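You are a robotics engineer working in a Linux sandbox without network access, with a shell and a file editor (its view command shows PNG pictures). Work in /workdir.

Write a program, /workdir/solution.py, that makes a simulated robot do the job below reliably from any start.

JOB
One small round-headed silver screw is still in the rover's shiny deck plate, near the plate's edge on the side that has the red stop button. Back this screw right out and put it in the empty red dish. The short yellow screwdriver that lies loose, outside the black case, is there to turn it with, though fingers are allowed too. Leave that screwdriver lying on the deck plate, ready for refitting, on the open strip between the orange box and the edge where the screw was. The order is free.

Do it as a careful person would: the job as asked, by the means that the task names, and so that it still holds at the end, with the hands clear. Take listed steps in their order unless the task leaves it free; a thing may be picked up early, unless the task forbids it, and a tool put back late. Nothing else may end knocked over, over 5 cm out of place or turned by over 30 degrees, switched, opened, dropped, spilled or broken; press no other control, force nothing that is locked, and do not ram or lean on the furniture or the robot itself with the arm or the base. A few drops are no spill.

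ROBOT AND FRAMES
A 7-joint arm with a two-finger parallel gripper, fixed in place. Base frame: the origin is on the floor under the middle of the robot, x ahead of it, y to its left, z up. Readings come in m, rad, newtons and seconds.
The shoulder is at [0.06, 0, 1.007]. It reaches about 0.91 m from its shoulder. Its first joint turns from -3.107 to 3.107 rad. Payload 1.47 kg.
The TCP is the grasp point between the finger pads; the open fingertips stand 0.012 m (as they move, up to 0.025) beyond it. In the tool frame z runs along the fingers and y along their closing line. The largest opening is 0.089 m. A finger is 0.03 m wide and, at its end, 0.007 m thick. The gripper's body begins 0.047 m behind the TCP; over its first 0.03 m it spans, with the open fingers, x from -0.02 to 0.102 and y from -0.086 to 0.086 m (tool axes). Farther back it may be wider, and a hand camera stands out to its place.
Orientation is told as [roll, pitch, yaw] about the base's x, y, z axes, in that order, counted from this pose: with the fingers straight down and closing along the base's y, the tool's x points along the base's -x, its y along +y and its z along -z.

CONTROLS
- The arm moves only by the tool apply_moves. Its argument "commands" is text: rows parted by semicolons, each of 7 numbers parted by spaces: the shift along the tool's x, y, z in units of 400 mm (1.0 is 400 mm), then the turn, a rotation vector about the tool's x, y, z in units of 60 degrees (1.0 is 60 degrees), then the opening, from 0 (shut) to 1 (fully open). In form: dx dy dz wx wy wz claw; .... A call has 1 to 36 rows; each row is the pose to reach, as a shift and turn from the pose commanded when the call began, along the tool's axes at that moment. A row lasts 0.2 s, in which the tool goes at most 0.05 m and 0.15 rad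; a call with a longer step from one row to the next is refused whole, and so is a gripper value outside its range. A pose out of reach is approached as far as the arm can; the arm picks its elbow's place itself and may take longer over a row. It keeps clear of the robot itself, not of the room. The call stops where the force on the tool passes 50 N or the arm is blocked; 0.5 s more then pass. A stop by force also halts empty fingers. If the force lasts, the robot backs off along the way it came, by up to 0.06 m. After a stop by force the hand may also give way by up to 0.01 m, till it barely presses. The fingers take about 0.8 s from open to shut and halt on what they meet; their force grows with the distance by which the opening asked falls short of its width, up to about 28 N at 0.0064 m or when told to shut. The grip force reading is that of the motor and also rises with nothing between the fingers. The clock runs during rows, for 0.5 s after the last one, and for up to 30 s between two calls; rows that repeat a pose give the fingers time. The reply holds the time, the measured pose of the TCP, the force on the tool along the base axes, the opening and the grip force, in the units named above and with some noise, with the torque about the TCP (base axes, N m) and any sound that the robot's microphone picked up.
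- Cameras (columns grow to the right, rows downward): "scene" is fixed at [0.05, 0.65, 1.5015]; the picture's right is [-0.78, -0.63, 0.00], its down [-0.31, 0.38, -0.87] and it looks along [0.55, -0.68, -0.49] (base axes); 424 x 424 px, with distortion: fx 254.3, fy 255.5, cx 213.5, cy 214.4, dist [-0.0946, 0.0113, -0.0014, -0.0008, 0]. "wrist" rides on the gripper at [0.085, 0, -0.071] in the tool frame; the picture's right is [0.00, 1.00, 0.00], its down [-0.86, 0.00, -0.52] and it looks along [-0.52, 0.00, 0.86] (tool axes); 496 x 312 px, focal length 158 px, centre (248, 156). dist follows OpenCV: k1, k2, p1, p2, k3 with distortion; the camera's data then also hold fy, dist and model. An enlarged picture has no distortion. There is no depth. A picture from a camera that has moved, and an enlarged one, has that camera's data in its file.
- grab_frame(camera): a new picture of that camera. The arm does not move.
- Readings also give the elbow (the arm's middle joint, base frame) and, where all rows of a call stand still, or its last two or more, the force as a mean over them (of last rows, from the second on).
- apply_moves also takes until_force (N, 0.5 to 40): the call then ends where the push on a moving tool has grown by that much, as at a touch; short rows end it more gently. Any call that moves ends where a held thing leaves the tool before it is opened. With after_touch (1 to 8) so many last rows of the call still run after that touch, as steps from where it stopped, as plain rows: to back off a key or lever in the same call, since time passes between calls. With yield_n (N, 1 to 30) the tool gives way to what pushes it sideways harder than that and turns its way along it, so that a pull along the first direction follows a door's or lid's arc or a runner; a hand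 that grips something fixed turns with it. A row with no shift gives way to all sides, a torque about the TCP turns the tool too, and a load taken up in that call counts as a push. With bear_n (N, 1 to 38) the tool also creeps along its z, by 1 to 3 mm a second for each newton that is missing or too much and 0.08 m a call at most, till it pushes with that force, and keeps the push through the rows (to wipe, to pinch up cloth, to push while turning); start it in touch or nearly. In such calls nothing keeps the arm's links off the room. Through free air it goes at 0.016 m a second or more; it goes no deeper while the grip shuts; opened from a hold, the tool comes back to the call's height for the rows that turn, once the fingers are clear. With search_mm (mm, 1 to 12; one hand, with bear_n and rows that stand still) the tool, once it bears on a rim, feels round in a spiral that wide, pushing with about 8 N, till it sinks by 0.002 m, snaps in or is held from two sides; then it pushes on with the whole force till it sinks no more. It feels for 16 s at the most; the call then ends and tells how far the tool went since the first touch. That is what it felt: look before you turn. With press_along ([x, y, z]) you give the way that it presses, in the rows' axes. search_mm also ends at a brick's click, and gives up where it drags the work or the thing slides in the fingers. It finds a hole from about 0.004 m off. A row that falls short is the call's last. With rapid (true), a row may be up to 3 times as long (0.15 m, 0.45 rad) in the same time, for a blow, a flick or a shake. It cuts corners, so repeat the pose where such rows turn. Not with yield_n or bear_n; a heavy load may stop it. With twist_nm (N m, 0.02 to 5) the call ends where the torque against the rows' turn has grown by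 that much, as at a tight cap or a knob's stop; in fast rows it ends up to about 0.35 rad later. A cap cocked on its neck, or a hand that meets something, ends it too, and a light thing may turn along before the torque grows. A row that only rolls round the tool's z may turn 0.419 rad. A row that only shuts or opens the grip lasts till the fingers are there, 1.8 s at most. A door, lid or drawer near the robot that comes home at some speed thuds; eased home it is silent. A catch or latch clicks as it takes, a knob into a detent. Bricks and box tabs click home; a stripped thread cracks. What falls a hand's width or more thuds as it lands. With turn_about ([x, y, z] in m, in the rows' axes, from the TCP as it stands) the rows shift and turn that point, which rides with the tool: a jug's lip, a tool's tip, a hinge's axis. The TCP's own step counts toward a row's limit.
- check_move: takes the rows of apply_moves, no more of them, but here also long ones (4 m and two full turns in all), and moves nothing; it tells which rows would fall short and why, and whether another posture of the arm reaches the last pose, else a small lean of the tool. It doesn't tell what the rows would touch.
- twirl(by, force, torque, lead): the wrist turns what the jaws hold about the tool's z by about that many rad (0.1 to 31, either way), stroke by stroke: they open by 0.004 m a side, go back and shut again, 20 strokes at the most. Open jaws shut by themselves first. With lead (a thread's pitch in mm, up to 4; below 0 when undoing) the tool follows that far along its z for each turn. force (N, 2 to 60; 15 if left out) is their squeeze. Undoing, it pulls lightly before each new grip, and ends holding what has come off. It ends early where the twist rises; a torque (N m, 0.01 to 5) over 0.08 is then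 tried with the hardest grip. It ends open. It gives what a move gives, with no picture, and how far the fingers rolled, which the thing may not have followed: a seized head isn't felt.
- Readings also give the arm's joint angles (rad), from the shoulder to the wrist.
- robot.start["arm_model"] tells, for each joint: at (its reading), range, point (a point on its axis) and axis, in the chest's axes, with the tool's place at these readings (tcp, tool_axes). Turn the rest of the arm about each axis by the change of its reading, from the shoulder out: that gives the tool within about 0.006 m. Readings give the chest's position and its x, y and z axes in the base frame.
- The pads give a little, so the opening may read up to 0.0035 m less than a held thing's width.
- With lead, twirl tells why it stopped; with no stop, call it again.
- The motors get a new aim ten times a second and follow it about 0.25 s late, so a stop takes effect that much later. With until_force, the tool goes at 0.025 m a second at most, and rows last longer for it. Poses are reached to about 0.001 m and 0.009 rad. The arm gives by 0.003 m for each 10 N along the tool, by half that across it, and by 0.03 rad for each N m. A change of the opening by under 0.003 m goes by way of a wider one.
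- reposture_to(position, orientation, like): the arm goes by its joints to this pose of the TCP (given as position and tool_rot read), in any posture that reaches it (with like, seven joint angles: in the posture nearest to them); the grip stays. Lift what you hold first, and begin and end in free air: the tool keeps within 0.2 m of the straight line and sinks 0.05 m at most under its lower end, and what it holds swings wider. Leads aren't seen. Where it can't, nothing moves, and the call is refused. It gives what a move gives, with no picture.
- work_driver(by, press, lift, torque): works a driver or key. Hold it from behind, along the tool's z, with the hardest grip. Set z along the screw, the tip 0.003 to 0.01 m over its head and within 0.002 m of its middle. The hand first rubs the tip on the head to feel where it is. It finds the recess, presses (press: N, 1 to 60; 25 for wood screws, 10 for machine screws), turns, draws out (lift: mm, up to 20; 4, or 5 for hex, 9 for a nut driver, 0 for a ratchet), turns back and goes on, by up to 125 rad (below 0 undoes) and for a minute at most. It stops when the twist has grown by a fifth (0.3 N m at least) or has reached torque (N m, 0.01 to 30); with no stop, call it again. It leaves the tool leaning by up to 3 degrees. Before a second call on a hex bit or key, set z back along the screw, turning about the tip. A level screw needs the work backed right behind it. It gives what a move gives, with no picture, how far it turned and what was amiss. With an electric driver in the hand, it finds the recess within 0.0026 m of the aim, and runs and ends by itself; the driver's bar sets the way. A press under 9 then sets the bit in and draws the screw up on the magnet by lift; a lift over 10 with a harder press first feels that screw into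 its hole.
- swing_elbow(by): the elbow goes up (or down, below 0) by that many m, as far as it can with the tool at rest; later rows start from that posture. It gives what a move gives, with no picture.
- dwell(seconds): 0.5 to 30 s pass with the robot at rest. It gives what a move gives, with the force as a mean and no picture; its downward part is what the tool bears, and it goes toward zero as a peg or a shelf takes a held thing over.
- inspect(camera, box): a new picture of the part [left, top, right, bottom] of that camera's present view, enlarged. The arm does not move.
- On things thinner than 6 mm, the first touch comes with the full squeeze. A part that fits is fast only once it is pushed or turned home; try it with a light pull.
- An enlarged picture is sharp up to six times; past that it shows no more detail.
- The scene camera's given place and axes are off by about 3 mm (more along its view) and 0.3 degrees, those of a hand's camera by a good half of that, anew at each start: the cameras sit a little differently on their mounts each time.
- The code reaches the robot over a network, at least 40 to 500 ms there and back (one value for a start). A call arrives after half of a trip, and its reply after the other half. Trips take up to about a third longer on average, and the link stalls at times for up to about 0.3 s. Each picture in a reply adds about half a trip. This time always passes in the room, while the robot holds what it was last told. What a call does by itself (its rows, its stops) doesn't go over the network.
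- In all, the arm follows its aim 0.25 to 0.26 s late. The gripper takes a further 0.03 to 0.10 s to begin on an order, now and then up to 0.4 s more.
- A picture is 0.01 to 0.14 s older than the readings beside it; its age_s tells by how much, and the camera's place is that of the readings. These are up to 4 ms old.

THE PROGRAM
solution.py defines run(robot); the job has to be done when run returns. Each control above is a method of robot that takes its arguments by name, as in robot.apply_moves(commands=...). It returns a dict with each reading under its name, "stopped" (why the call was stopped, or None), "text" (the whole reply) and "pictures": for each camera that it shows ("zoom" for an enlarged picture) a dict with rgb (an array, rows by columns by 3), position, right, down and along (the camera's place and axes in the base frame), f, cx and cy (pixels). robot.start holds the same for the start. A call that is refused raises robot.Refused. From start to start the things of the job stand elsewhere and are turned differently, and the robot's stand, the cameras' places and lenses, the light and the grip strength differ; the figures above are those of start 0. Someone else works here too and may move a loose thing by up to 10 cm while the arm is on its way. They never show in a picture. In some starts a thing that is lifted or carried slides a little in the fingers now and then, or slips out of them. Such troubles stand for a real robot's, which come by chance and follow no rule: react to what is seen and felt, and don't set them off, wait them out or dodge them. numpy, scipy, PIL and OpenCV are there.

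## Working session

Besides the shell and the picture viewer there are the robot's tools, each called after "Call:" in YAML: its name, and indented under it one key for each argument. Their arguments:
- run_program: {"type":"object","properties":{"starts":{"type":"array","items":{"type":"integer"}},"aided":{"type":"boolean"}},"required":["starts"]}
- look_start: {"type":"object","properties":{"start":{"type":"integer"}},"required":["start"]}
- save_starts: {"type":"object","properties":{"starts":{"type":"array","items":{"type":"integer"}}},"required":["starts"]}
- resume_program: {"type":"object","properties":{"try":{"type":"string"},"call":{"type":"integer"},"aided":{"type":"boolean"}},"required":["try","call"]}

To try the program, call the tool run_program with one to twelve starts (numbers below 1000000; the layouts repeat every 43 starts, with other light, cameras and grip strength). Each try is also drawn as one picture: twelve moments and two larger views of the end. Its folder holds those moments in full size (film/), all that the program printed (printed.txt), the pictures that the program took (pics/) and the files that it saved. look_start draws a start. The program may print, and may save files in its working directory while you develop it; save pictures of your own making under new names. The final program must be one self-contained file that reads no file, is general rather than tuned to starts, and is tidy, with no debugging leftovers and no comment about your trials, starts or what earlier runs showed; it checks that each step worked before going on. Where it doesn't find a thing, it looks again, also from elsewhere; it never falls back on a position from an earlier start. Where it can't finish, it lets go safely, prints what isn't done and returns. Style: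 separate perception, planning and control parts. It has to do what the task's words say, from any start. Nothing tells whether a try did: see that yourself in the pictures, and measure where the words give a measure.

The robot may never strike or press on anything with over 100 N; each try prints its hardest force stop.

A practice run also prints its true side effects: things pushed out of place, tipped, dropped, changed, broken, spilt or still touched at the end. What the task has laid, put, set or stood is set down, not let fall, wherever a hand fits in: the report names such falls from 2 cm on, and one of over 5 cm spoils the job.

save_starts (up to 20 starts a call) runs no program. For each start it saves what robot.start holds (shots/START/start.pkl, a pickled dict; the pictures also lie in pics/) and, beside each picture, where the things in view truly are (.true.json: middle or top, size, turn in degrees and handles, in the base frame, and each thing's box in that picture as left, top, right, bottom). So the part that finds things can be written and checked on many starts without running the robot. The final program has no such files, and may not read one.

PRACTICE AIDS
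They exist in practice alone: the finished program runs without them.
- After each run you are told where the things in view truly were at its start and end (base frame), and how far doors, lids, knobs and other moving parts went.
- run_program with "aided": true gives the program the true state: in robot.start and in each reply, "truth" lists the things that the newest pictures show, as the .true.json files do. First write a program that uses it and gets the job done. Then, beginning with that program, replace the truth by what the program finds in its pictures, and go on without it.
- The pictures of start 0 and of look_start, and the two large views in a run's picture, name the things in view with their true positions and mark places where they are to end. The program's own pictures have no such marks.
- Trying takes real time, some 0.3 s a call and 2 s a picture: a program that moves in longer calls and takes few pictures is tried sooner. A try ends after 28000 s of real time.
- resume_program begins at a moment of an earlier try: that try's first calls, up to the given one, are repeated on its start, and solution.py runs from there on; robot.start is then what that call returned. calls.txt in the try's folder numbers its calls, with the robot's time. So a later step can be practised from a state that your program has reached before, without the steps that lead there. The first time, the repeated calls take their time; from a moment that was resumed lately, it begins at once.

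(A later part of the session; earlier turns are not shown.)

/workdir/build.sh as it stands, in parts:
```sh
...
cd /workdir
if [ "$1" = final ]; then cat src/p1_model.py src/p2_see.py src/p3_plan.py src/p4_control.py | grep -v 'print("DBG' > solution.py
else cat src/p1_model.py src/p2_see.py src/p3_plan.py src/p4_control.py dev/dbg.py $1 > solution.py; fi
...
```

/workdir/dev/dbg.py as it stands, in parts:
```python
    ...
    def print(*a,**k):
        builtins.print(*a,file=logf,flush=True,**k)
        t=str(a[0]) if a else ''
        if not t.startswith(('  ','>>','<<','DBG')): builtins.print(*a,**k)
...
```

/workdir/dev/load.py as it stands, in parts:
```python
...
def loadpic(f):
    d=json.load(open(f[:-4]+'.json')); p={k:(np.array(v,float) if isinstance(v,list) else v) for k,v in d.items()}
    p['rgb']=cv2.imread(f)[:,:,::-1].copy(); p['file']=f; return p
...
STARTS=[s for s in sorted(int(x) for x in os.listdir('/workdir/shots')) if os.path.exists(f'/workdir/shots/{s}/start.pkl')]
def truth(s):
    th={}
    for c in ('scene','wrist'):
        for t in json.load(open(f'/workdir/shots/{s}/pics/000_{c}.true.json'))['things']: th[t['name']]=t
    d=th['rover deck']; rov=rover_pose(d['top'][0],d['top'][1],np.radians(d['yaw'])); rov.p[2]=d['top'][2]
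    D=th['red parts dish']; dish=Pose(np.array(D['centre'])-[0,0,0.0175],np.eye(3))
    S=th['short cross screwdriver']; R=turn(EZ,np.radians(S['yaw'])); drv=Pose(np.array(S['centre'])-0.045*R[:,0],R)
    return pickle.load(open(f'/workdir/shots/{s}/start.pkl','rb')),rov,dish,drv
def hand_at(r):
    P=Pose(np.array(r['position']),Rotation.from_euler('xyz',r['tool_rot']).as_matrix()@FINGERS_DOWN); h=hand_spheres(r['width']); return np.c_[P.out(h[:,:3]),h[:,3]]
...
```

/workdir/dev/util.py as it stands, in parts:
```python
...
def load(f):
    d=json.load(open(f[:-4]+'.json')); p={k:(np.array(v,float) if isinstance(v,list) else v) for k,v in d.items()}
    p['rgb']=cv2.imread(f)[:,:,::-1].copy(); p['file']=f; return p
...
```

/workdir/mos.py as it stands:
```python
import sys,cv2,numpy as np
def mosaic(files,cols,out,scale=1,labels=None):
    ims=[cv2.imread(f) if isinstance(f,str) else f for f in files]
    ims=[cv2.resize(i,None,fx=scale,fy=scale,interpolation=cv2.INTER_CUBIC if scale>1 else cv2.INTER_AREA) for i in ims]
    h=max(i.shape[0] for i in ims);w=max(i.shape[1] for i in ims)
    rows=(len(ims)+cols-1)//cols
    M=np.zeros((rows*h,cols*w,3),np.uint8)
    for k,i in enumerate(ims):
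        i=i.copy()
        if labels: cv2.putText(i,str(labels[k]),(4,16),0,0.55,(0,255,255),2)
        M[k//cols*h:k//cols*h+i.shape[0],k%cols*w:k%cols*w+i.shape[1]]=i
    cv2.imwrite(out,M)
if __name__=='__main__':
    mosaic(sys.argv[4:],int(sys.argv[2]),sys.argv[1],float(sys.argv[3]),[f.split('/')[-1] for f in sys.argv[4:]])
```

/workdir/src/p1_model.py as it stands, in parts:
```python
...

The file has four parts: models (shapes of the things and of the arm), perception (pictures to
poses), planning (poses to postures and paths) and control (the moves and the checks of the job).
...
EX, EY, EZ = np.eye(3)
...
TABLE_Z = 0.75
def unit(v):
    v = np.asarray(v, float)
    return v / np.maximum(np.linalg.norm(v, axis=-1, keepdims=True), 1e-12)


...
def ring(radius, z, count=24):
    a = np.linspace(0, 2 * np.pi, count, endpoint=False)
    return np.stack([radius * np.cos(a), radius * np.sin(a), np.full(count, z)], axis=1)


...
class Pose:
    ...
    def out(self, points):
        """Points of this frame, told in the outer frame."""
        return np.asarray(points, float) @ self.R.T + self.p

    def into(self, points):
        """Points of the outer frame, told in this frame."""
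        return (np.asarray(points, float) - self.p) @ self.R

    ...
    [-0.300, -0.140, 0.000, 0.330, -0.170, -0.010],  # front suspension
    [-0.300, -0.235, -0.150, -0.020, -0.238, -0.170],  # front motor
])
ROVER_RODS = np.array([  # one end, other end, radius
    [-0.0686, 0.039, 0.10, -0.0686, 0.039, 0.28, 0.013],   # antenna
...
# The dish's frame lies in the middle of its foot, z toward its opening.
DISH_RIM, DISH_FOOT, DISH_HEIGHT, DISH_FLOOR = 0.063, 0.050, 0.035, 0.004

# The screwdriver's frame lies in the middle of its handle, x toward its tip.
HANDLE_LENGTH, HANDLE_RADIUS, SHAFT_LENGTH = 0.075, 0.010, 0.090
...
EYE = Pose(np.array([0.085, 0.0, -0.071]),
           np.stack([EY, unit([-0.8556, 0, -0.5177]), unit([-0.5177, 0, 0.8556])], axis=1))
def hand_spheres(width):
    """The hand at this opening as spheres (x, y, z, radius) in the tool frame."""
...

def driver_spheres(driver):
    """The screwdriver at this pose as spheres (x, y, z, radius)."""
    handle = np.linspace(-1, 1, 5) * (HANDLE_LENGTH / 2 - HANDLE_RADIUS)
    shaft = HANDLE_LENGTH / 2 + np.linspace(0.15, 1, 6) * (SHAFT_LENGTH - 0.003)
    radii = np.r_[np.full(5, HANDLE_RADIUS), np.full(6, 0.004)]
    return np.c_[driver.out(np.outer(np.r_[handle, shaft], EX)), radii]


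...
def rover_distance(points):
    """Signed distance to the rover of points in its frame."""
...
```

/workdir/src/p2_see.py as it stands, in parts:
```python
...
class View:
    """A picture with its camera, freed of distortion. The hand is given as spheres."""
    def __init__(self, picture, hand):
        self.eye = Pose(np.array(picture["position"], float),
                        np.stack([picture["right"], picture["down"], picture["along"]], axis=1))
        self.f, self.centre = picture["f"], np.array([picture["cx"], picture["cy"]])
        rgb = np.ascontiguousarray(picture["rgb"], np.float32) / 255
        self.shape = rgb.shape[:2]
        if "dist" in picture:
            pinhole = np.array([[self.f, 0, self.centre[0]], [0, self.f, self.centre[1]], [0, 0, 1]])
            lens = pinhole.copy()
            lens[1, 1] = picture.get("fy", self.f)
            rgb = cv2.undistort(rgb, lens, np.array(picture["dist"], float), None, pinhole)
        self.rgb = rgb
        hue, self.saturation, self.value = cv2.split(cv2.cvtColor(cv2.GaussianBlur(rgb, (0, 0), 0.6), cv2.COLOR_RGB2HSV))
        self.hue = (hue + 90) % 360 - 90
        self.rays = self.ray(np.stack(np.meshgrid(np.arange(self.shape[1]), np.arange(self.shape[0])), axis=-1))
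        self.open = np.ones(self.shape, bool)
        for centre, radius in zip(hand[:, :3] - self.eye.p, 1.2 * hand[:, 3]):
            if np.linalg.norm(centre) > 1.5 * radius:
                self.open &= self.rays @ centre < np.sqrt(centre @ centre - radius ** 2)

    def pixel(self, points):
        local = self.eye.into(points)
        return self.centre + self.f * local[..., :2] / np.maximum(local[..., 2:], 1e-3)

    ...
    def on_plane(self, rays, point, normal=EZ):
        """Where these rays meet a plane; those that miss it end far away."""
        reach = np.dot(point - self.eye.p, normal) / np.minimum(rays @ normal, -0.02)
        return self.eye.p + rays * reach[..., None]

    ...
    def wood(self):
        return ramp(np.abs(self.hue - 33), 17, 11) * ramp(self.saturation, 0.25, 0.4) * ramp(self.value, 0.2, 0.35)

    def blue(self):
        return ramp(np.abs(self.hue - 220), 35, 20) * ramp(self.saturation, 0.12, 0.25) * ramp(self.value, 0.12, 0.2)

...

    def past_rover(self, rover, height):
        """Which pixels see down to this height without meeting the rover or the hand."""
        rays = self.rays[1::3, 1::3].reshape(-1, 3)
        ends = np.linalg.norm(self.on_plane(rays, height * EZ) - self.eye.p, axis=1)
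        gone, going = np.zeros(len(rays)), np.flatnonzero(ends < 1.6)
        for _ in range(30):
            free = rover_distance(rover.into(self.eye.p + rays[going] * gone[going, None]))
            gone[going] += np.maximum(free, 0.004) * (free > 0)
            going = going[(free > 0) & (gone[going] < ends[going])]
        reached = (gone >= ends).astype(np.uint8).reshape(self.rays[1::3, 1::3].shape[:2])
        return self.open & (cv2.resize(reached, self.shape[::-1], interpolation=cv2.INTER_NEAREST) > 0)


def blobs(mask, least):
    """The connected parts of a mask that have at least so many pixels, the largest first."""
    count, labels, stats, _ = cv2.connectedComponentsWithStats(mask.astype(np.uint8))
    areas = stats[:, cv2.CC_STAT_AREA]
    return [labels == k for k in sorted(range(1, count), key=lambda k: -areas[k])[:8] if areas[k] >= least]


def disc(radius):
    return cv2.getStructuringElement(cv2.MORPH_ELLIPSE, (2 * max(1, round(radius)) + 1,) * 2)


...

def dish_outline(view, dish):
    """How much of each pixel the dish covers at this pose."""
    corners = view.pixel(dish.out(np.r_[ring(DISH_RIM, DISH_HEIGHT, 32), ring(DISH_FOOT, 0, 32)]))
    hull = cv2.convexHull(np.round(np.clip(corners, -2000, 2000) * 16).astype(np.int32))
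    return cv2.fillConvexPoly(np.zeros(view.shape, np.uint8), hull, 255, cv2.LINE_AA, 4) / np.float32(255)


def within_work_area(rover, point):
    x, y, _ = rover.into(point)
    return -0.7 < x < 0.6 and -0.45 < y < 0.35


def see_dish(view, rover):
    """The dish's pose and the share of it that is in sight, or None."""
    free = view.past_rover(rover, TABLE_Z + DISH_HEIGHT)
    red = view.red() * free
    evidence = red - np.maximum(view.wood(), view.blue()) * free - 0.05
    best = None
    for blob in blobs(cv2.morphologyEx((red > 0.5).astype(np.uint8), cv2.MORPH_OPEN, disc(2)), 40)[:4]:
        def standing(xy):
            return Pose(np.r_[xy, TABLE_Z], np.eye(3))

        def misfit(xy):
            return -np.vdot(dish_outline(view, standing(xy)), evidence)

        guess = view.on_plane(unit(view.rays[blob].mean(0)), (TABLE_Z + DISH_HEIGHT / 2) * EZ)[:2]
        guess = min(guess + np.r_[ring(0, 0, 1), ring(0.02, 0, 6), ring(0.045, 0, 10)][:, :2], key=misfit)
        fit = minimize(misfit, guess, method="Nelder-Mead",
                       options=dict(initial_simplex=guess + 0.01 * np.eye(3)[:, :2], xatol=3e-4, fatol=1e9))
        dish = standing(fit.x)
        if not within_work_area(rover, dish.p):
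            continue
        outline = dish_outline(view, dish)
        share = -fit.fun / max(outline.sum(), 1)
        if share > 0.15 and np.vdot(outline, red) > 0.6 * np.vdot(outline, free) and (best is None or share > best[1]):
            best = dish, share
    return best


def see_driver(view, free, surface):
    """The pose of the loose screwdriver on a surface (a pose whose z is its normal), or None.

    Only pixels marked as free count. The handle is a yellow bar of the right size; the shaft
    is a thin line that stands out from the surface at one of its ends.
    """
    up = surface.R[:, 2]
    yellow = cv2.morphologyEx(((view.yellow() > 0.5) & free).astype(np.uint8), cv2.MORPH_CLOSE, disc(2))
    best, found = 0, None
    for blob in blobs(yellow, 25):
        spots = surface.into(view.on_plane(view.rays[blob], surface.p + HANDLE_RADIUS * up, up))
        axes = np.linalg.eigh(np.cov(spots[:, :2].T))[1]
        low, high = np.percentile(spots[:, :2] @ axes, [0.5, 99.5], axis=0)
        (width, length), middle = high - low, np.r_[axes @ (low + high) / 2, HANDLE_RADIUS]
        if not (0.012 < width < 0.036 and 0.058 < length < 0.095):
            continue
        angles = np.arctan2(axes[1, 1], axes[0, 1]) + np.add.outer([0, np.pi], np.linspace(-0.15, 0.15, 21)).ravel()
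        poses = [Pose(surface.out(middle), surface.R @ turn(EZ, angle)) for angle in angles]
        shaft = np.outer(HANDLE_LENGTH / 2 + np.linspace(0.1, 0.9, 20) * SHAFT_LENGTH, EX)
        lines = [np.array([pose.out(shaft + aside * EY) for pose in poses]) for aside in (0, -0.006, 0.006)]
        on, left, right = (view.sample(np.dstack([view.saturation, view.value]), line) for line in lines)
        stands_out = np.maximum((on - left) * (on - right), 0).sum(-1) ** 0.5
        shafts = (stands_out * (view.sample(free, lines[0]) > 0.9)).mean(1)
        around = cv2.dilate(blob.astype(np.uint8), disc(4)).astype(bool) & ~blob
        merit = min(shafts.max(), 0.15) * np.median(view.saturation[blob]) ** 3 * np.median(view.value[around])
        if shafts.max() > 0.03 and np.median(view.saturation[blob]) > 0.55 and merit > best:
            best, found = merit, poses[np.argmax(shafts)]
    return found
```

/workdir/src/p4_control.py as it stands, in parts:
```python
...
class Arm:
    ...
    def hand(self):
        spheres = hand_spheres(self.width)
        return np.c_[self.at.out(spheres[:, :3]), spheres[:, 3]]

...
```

View /workdir/tmp/m.png

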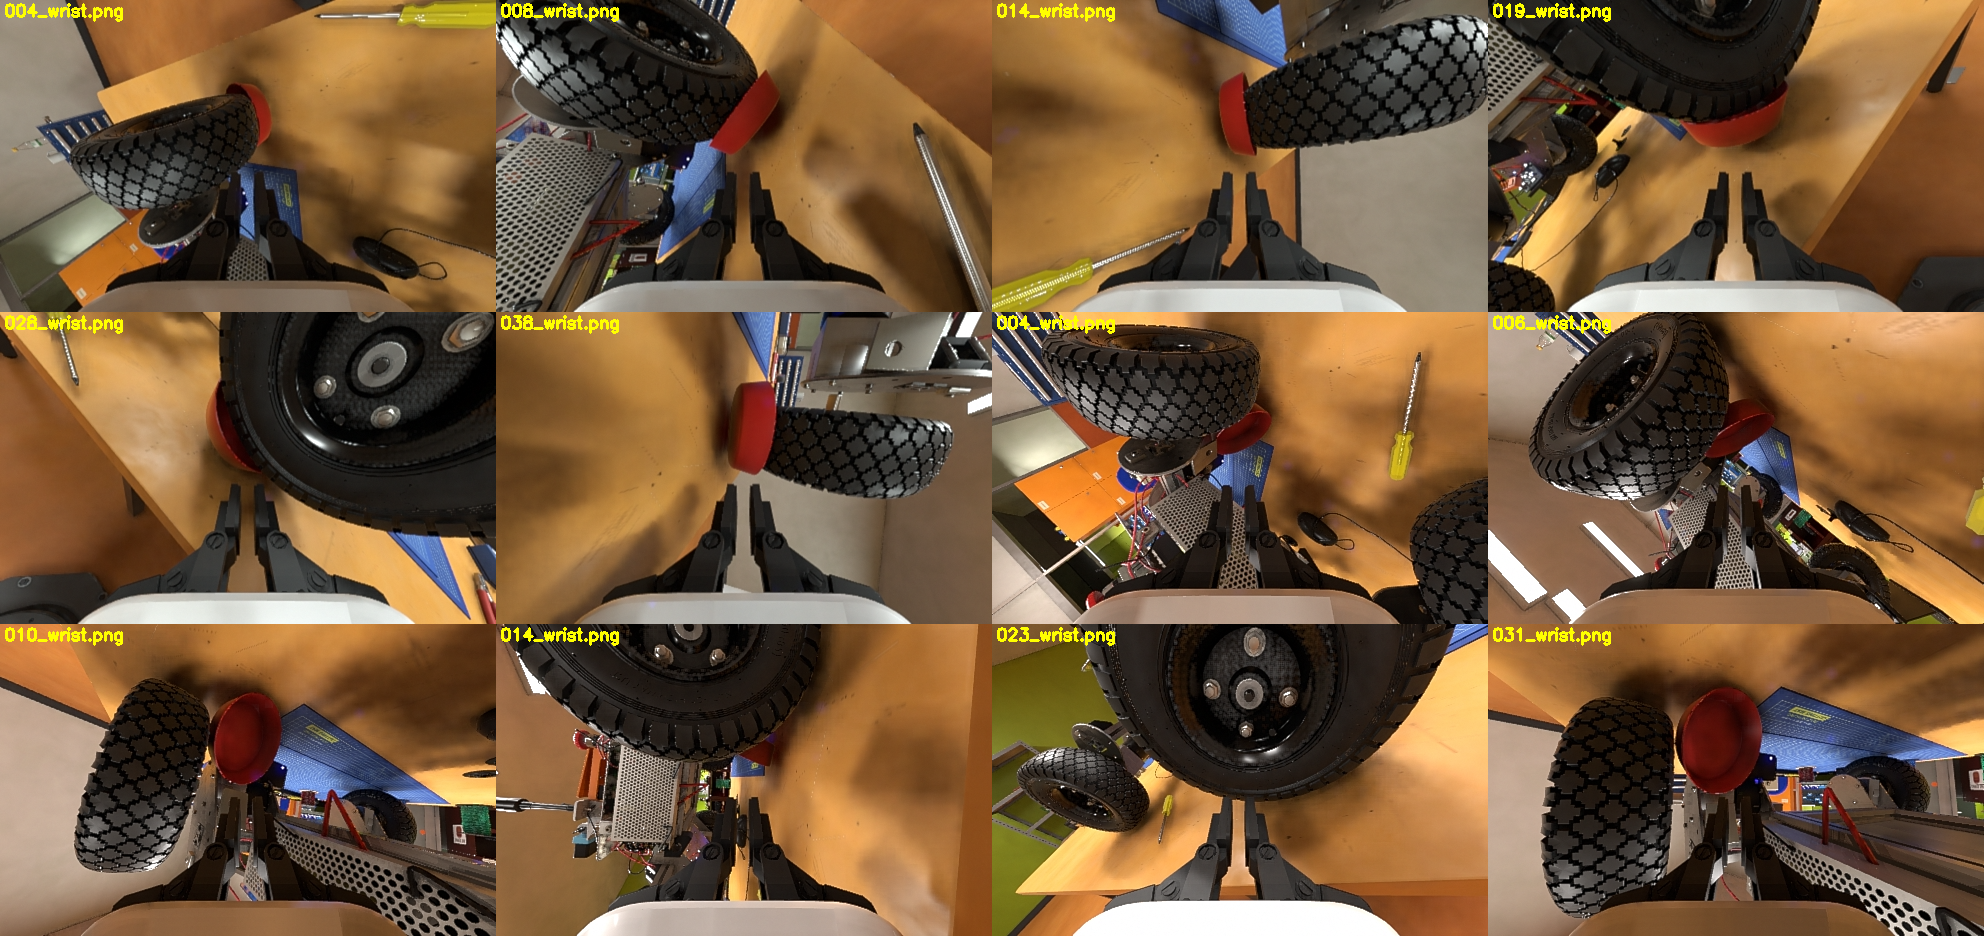

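```bash
cd /workdir; sed -n '/put_screw/,/pick_driver/p' runs/015_start8/printed.txt | cut -c1-150; cat > tmp/d.py <<'E'
exec(open('dev/load.py').read())
ims=[]
for d in sorted(glob.glob('runs/015*')):
    s=int(d.split('start')[1]); f=sorted(glob.glob(d+'/pics/*zoom.png'))
    if len(f)>=6: ims.append(cv2.resize(cv2.imread(f[5]),None,fx=.6,fy=.6,interpolation=cv2.INTER_AREA))
    if len(f)>=7: ims.append(cv2.resize(cv2.imread(f[6]),None,fx=.6,fy=.6,interpolation=cv2.INTER_AREA))
mosaic(ims,5,'tmp/m.png')
E
python3 tmp/d.py
```

```text
>> put_screw_in_dish
  #49 repos t=124.7 [-0.1406 -0.1814 -0.0158] q [ 2.57  0.06 -1.93  2.   -0.82  1.2  -1.91] F [-0.1, 0.8, 0.7] w 0.0086 dq 0.15  
      TRUE deck screw [-0.123 -0.167 -0.037] yaw 33 tilt 46
  #50 repos t=126.1 [-0.0449 -0.1837 -0.0715] q [ 2.52  0.09 -2.07  2.18 -0.82  1.06 -1.81] F [0.1, 0.0, -0.1] w 0.0086 dq 0.15  
      TRUE deck screw [-0.026 -0.173 -0.093] yaw 22 tilt 45
  #51 grab_fr
      TRUE deck screw [-0.025 -0.173 -0.093] yaw 22 tilt 45
DBG dish [-0.0381 -0.1483 -0.3157] 0.94 3.34 0.0055
  #52 repos t=129.1 [-0.0276 -0.1821 -0.2274] q [ 2.49 -0.21 -2.31  2.37 -0.98  0.47 -1.51] F [-0.1, -0.4, -0.7] w 0.0086 dq 0.14  
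      TRUE deck screw [-0.02  -0.172 -0.256] yaw 12 tilt 23
  #53 grab_fr
DBG dish [-0.0365 -0.146  -0.3157] 0.8 4.5 0.0032
  #54 repos t=131.6 [-0.0366 -0.156  -0.2357] q [ 2.51 -0.3  -2.41  2.34 -1.03  0.27 -1.41] F [-0.1, -0.5, -0.3] w 0.0086 dq 0.11  
      TRUE deck screw [-0.035 -0.145 -0.264] yaw 8 tilt 24
  #55 grab_fr
      TRUE deck screw [-0.035 -0.146 -0.264] yaw 8 tilt 24
DBG dish [-0.0364 -0.1475 -0.3156] 0.83 5.15 0.0037
  #56 apply t=136.7 [-0.038  -0.155  -0.2705] q [ 2.6  -0.42 -2.44  2.26 -1.16  0.4  -1.45] F [-0.3, -0.9, -0.4] w 0.0086   
      TRUE deck screw [-0.034 -0.145 -0.3  ] yaw 16 tilt 22
DBG drop (np.float64(0.0020483674488327723), np.float64(0.013230373359036766)) None
  #57 apply t=138.5 [-0.038  -0.155  -0.2704] q [ 2.6  -0.42 -2.44  2.26 -1.16  0.4  -1.45] F [-0.8, 0.4, -0.8] w 0.0179   
      TRUE deck screw [-0.036 -0.169 -0.3  ] yaw -33 tilt 177
  #58 apply t=140.1 [-0.0367 -0.1552 -0.2355] q [ 2.5  -0.3  -2.4   2.33 -1.02  0.27 -1.43] F [0.0, 1.6, 0.9] w 0.0176   
      TRUE deck screw [-0.036 -0.168 -0.3  ] yaw -33 tilt 180
  #59 inspect
>> pick_driver
```

View /workdir/tmp/m.png

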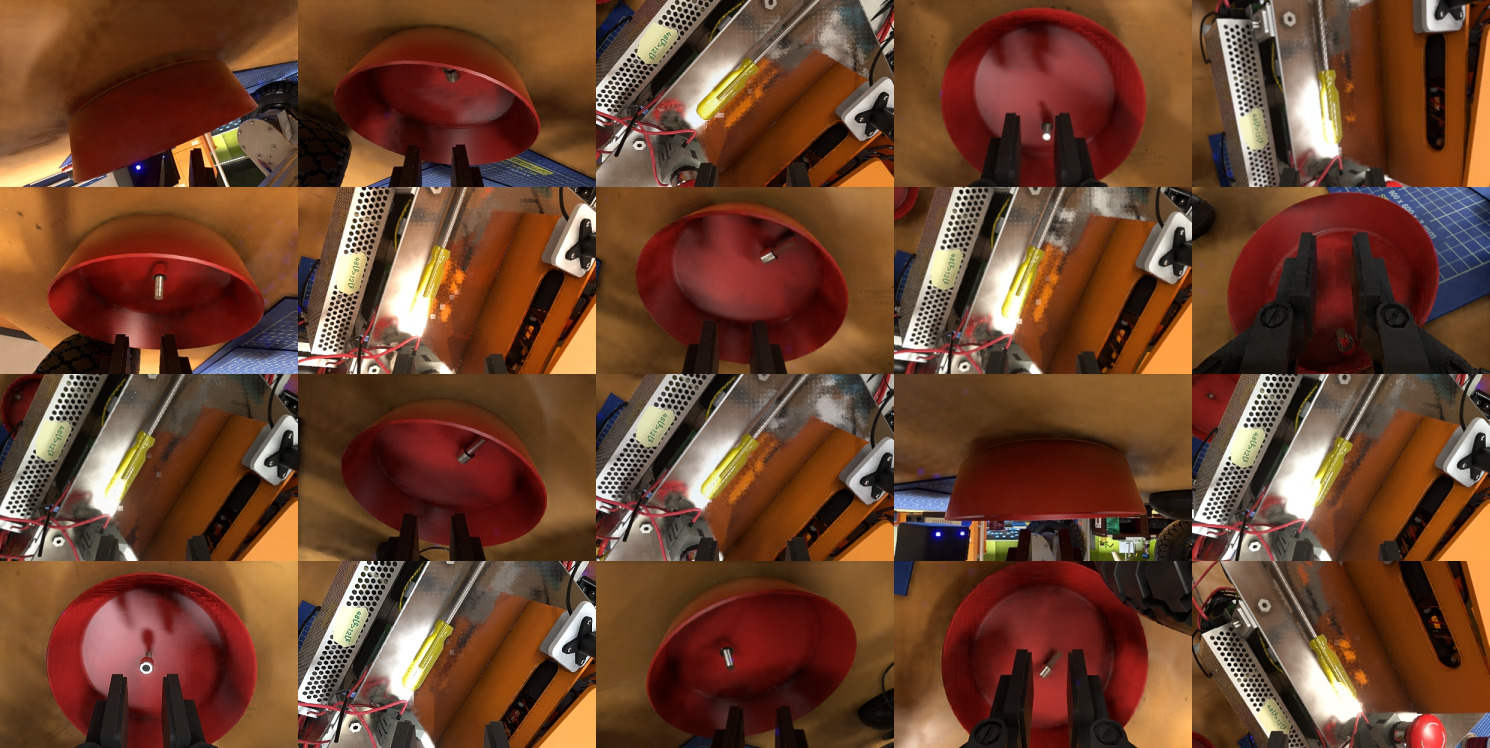

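```bash
cd /workdir; cp -r src src_v1; python3 - <<'E'
s=open('src/p2_see.py').read()
a=s.index("    def past_rover(self"); b=s.index("def blobs(")
s=s[:a]+'''    def clear_range(self, rover):
        """How far each pixel sees before it meets the rover: endless if it misses, 0 on the hand."""
        if self.ranges is None:
            rays = self.rays[1::3, 1::3].reshape(-1, 3)
            ends = np.minimum(np.linalg.norm(self.on_plane(rays, TABLE_Z * EZ) - self.eye.p, axis=1), 1.6)
            gone, going = np.zeros(len(rays)), np.arange(len(rays))
            for _ in range(30):
                free = rover_distance(rover.into(self.eye.p + rays[going] * gone[going, None]))
                gone[going] += np.maximum(free, 0.004) * (free > 0)
                going = going[(free > 0) & (gone[going] < ends[going])]
            coarse = np.where(gone < ends, gone, 99.0).reshape(self.rays[1::3, 1::3].shape[:2])
            self.ranges = self.open * cv2.resize(coarse, self.shape[::-1], interpolation=cv2.INTER_NEAREST)
        return self.ranges

    def sees_down_to(self, rover, height):
        """Which pixels see down to this height without meeting the rover or the hand."""
        return self.open & (self.eye.p[2] + self.rays[..., 2] * self.clear_range(rover) < height)


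'''+s[b:]
s=s.replace("        self.open = np.ones(self.shape, bool)\n","        self.open, self.ranges = np.ones(self.shape, bool), None\n")
a=s.index("def dish_outline("); b=s.index("def see_driver(")
s=s[:a]+'''def within_work_area(rover, point):
    x, y, _ = rover.into(point)
    return -0.7 < x < 0.6 and -0.45 < y < 0.35


def dish_outline(view, dish):
    """How much of each pixel the dish covers at this pose."""
    hull = cv2.convexHull(np.round(np.clip(view.pixel(dish.out(DISH_HULL)), -2000, 2000) * 16).astype(np.int32))
    return cv2.fillConvexPoly(np.zeros(view.shape, np.uint8), hull, 255, cv2.LINE_AA, 4) / np.float32(255)


def dish_evidence(view, rover, near):
    """How much each pixel speaks for (above 0) or against a dish in about this place."""
    margin = view.clear_range(rover) - np.linalg.norm(near - view.eye.p)
    red = view.red() * view.open * (margin > -0.12)
    against = (margin > -0.02) * (0.25 + 0.75 * np.maximum(view.wood(), view.blue()))
    return (red - (1 - red) * view.open * against).astype(np.float32)


@dataclass
class DishFit:
    pose: Pose
    score: float      # evidence inside the outline, in pixels
    in_sight: float   # share of the outline that is red
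    error: float      # pixels that disagree, for each red one inside the outline


def fit_dish(views, rover, blob):
    """The upright and the tilted pose that best explain a red blob in the last of the views."""
    last = views[-1]
    places = last.eye.p + np.outer(np.geomspace(0.07, 1.4, 120), unit(last.rays[blob].mean(0)))
    places = places[np.abs(places[:, 2] - TABLE_Z - 0.035) < 0.045]
    places = [place for place in places[::max(1, len(places) // 8)] if within_work_area(rover, place)]
    if not places:
        return
    near = max(places, key=lambda p: np.vdot(dish_outline(last, resting_dish(p[:2])), blob - 0.3))
    evidence = [dish_evidence(view, rover, near) for view in views]

    def misfit(numbers):
        dish = resting_dish(numbers)
        if dish.R[2, 2] < 0.1 or not within_work_area(rover, dish.p):
            return 1e9
        return -sum(np.vdot(dish_outline(view, dish), map_) for view, map_ in zip(views, evidence))

    def refined(guesses, tries):
        fits = [minimize(misfit, guess, method="Nelder-Mead", options=dict(
            initial_simplex=guess + np.r_[np.zeros((1, 4)), np.diag([0.01, 0.01, 0.15, 0.15])][:len(guess) + 1, :len(guess)],
            xatol=3e-4 * len(guess), fatol=1e9, maxfev=300)) for guess in sorted(guesses, key=misfit)[:tries]]
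        best = min(fits, key=lambda fit: fit.fun)
        dish = resting_dish(best.x)
        outline = dish_outline(last, dish)
        red = max(np.vdot(outline, np.maximum(evidence[-1], 0)), 1.0)
        wrong = np.vdot(outline, np.maximum(-evidence[-1], 0)) + np.vdot(1 - outline, blob)
        return DishFit(dish, -best.fun, red / max(outline.sum(), 1), wrong / red)

    yield refined([place[:2] + aside[:2] for place in places for aside in np.r_[ring(0, 0, 1), ring(0.04, 0, 8)]], 1)
    yield refined([np.r_[place[:2], tilt[:2]] for place in places
                   for tilt in np.r_[ring(0.45, 0, 6), ring(1.1, 0, 10)]], 4)


def see_dish(views, rover):
    """The dish as the last view shows it, in agreement with the earlier ones, or None."""
    last = views[-1]
    low = last.eye.p[2] + last.rays[..., 2] * np.minimum(last.clear_range(rover), 1.0) < TABLE_Z + 0.15
    red = ((last.red() > 0.5) & last.open & (low | (last.eye.p[2] < TABLE_Z + 0.15))).astype(np.uint8)
    found = []
    for blob in blobs(cv2.morphologyEx(red, cv2.MORPH_OPEN, disc(2)), 40)[:4]:
        best = None
        for fit in fit_dish(views, rover, blob.astype(np.float32)):
            if best is None or fit.score > 1.12 * best.score and fit.error < 0.6 * best.error:
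                best = fit
            if best.error < 0.15 or blob.sum() < 300:
                break
        if best is not None and best.in_sight > 0.15 and best.error < 0.4:
            found.append(best)
    return max(found, key=lambda fit: fit.score, default=None)


'''+s[b:]
open('src/p2_see.py','w').write(s)
s=open('src/p1_model.py').read()
s=s.replace("0.035, 0.004\n","0.035, 0.004\nDISH_HULL = np.r_[ring(DISH_RIM, DISH_HEIGHT, 32), ring(DISH_FOOT, 0, 32)]\n")
s=s.replace("def driver_spheres(",'''def resting_dish(numbers):
    """The pose of a dish that rests on the table: x and y of its middle, then its tilt if any."""
    R = Rotation.from_rotvec([*numbers[2:], 0]).as_matrix() if len(numbers) > 2 else np.eye(3)
    return Pose(np.r_[numbers[:2] - R[:2, 2] * DISH_HEIGHT / 2, TABLE_Z - (DISH_HULL @ R[2]).min()], R)


def driver_spheres(''')
s=s.replace("  # front motor\n","  # front motor\n    [-0.175, -0.050, 0.035, 0.120, -0.340, -0.290],  # computer mouse on the table\n")
open('src/p1_model.py','w').write(s)
E
cat >> dev/load.py <<'E'
def pic_hand(pic,width=0.02):
    E=Pose(pic['position'],np.stack([pic['right'],pic['down'],pic['along']],1)); R=E.R@EYE.R.T; P=Pose(E.p-R@EYE.p,R); h=hand_spheres(width); return np.c_[P.out(h[:,:3]),h[:,3]]
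def view_of(f,width=0.02):
    p=loadpic(f); return View(p,pic_hand(p,width))
E
cat > tmp/d.py <<'E'
exec(open('dev/load.py').read())
def rep(fit,c):
    if fit is None: return 'None'
    m=fit.pose.out([0,0,0.0175]); return '%4.0fmm t%2.0f s%.2f e%.2f n%d'%(1000*np.linalg.norm((m-c)[:2]),np.degrees(np.arccos(fit.pose.R[2,2])),fit.in_sight,fit.error,fit.score)
part=int(sys.argv[1])
for s in STARTS[part::2]:
    st,rov,dish,drv=truth(s); c=dish.p+[0,0,0.0175]; t=time.time(); o=[]
    for cam in('wrist','scene'): o.append(rep(see_dish([View(st['pictures'][cam],hand_at(st))],rov),c))
    print(s,' | '.join(o),'%.1fs'%(time.time()-t))
    fs=sorted(glob.glob(f'runs/01[569]_start{s}/pics/*wrist.png')); fs=[f for f in fs if '000_' not in f]
    if s not in(10,12,14): fs=fs[:4]
    o=[];V=[];t=time.time()
    for f in fs:
        v=view_of(f,0.01); r=see_dish([v],rov); o.append(rep(r,c))
        if s in(12,14) and r is not None: V.append(v); o[-1]+=' J '+rep(see_dish(V[-4:],rov),c)
    if o: print('     ',('\n      ' if s in(12,14) else ' | ').join(o),'%.1fs'%(time.time()-t))
E
export OMP_NUM_THREADS=1; (timeout 500 python3 tmp/d.py 0 > tmp/a.txt 2>&1 & timeout 500 python3 tmp/d.py 1 > tmp/b.txt 2>&1; wait); cat tmp/a.txt tmp/b.txt
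```

```text
Traceback (most recent call last):
  File "/workdir/tmp/d.py", line 8, in <module>
    for cam in('wrist','scene'): o.append(rep(see_dish([View(st['pictures'][cam],hand_at(st))],rov),c))
                                              ~~~~~~~~^^^^^^^^^^^^^^^^^^^^^^^^^^^^^^^^^^^^^^^^^^^^^
  File "p2_see", line 279, in see_dish
  File "p2_see", line 241, in fit_dish
IndexError: arrays used as indices must be of integer (or boolean) type
Traceback (most recent call last):
  File "/workdir/tmp/d.py", line 8, in <module>
    for cam in('wrist','scene'): o.append(rep(see_dish([View(st['pictures'][cam],hand_at(st))],rov),c))
                                              ~~~~~~~~^^^^^^^^^^^^^^^^^^^^^^^^^^^^^^^^^^^^^^^^^^^^^
  File "p2_see", line 279, in see_dish
  File "p2_see", line 241, in fit_dish
IndexError: arrays used as indices must be of integer (or boolean) type
```

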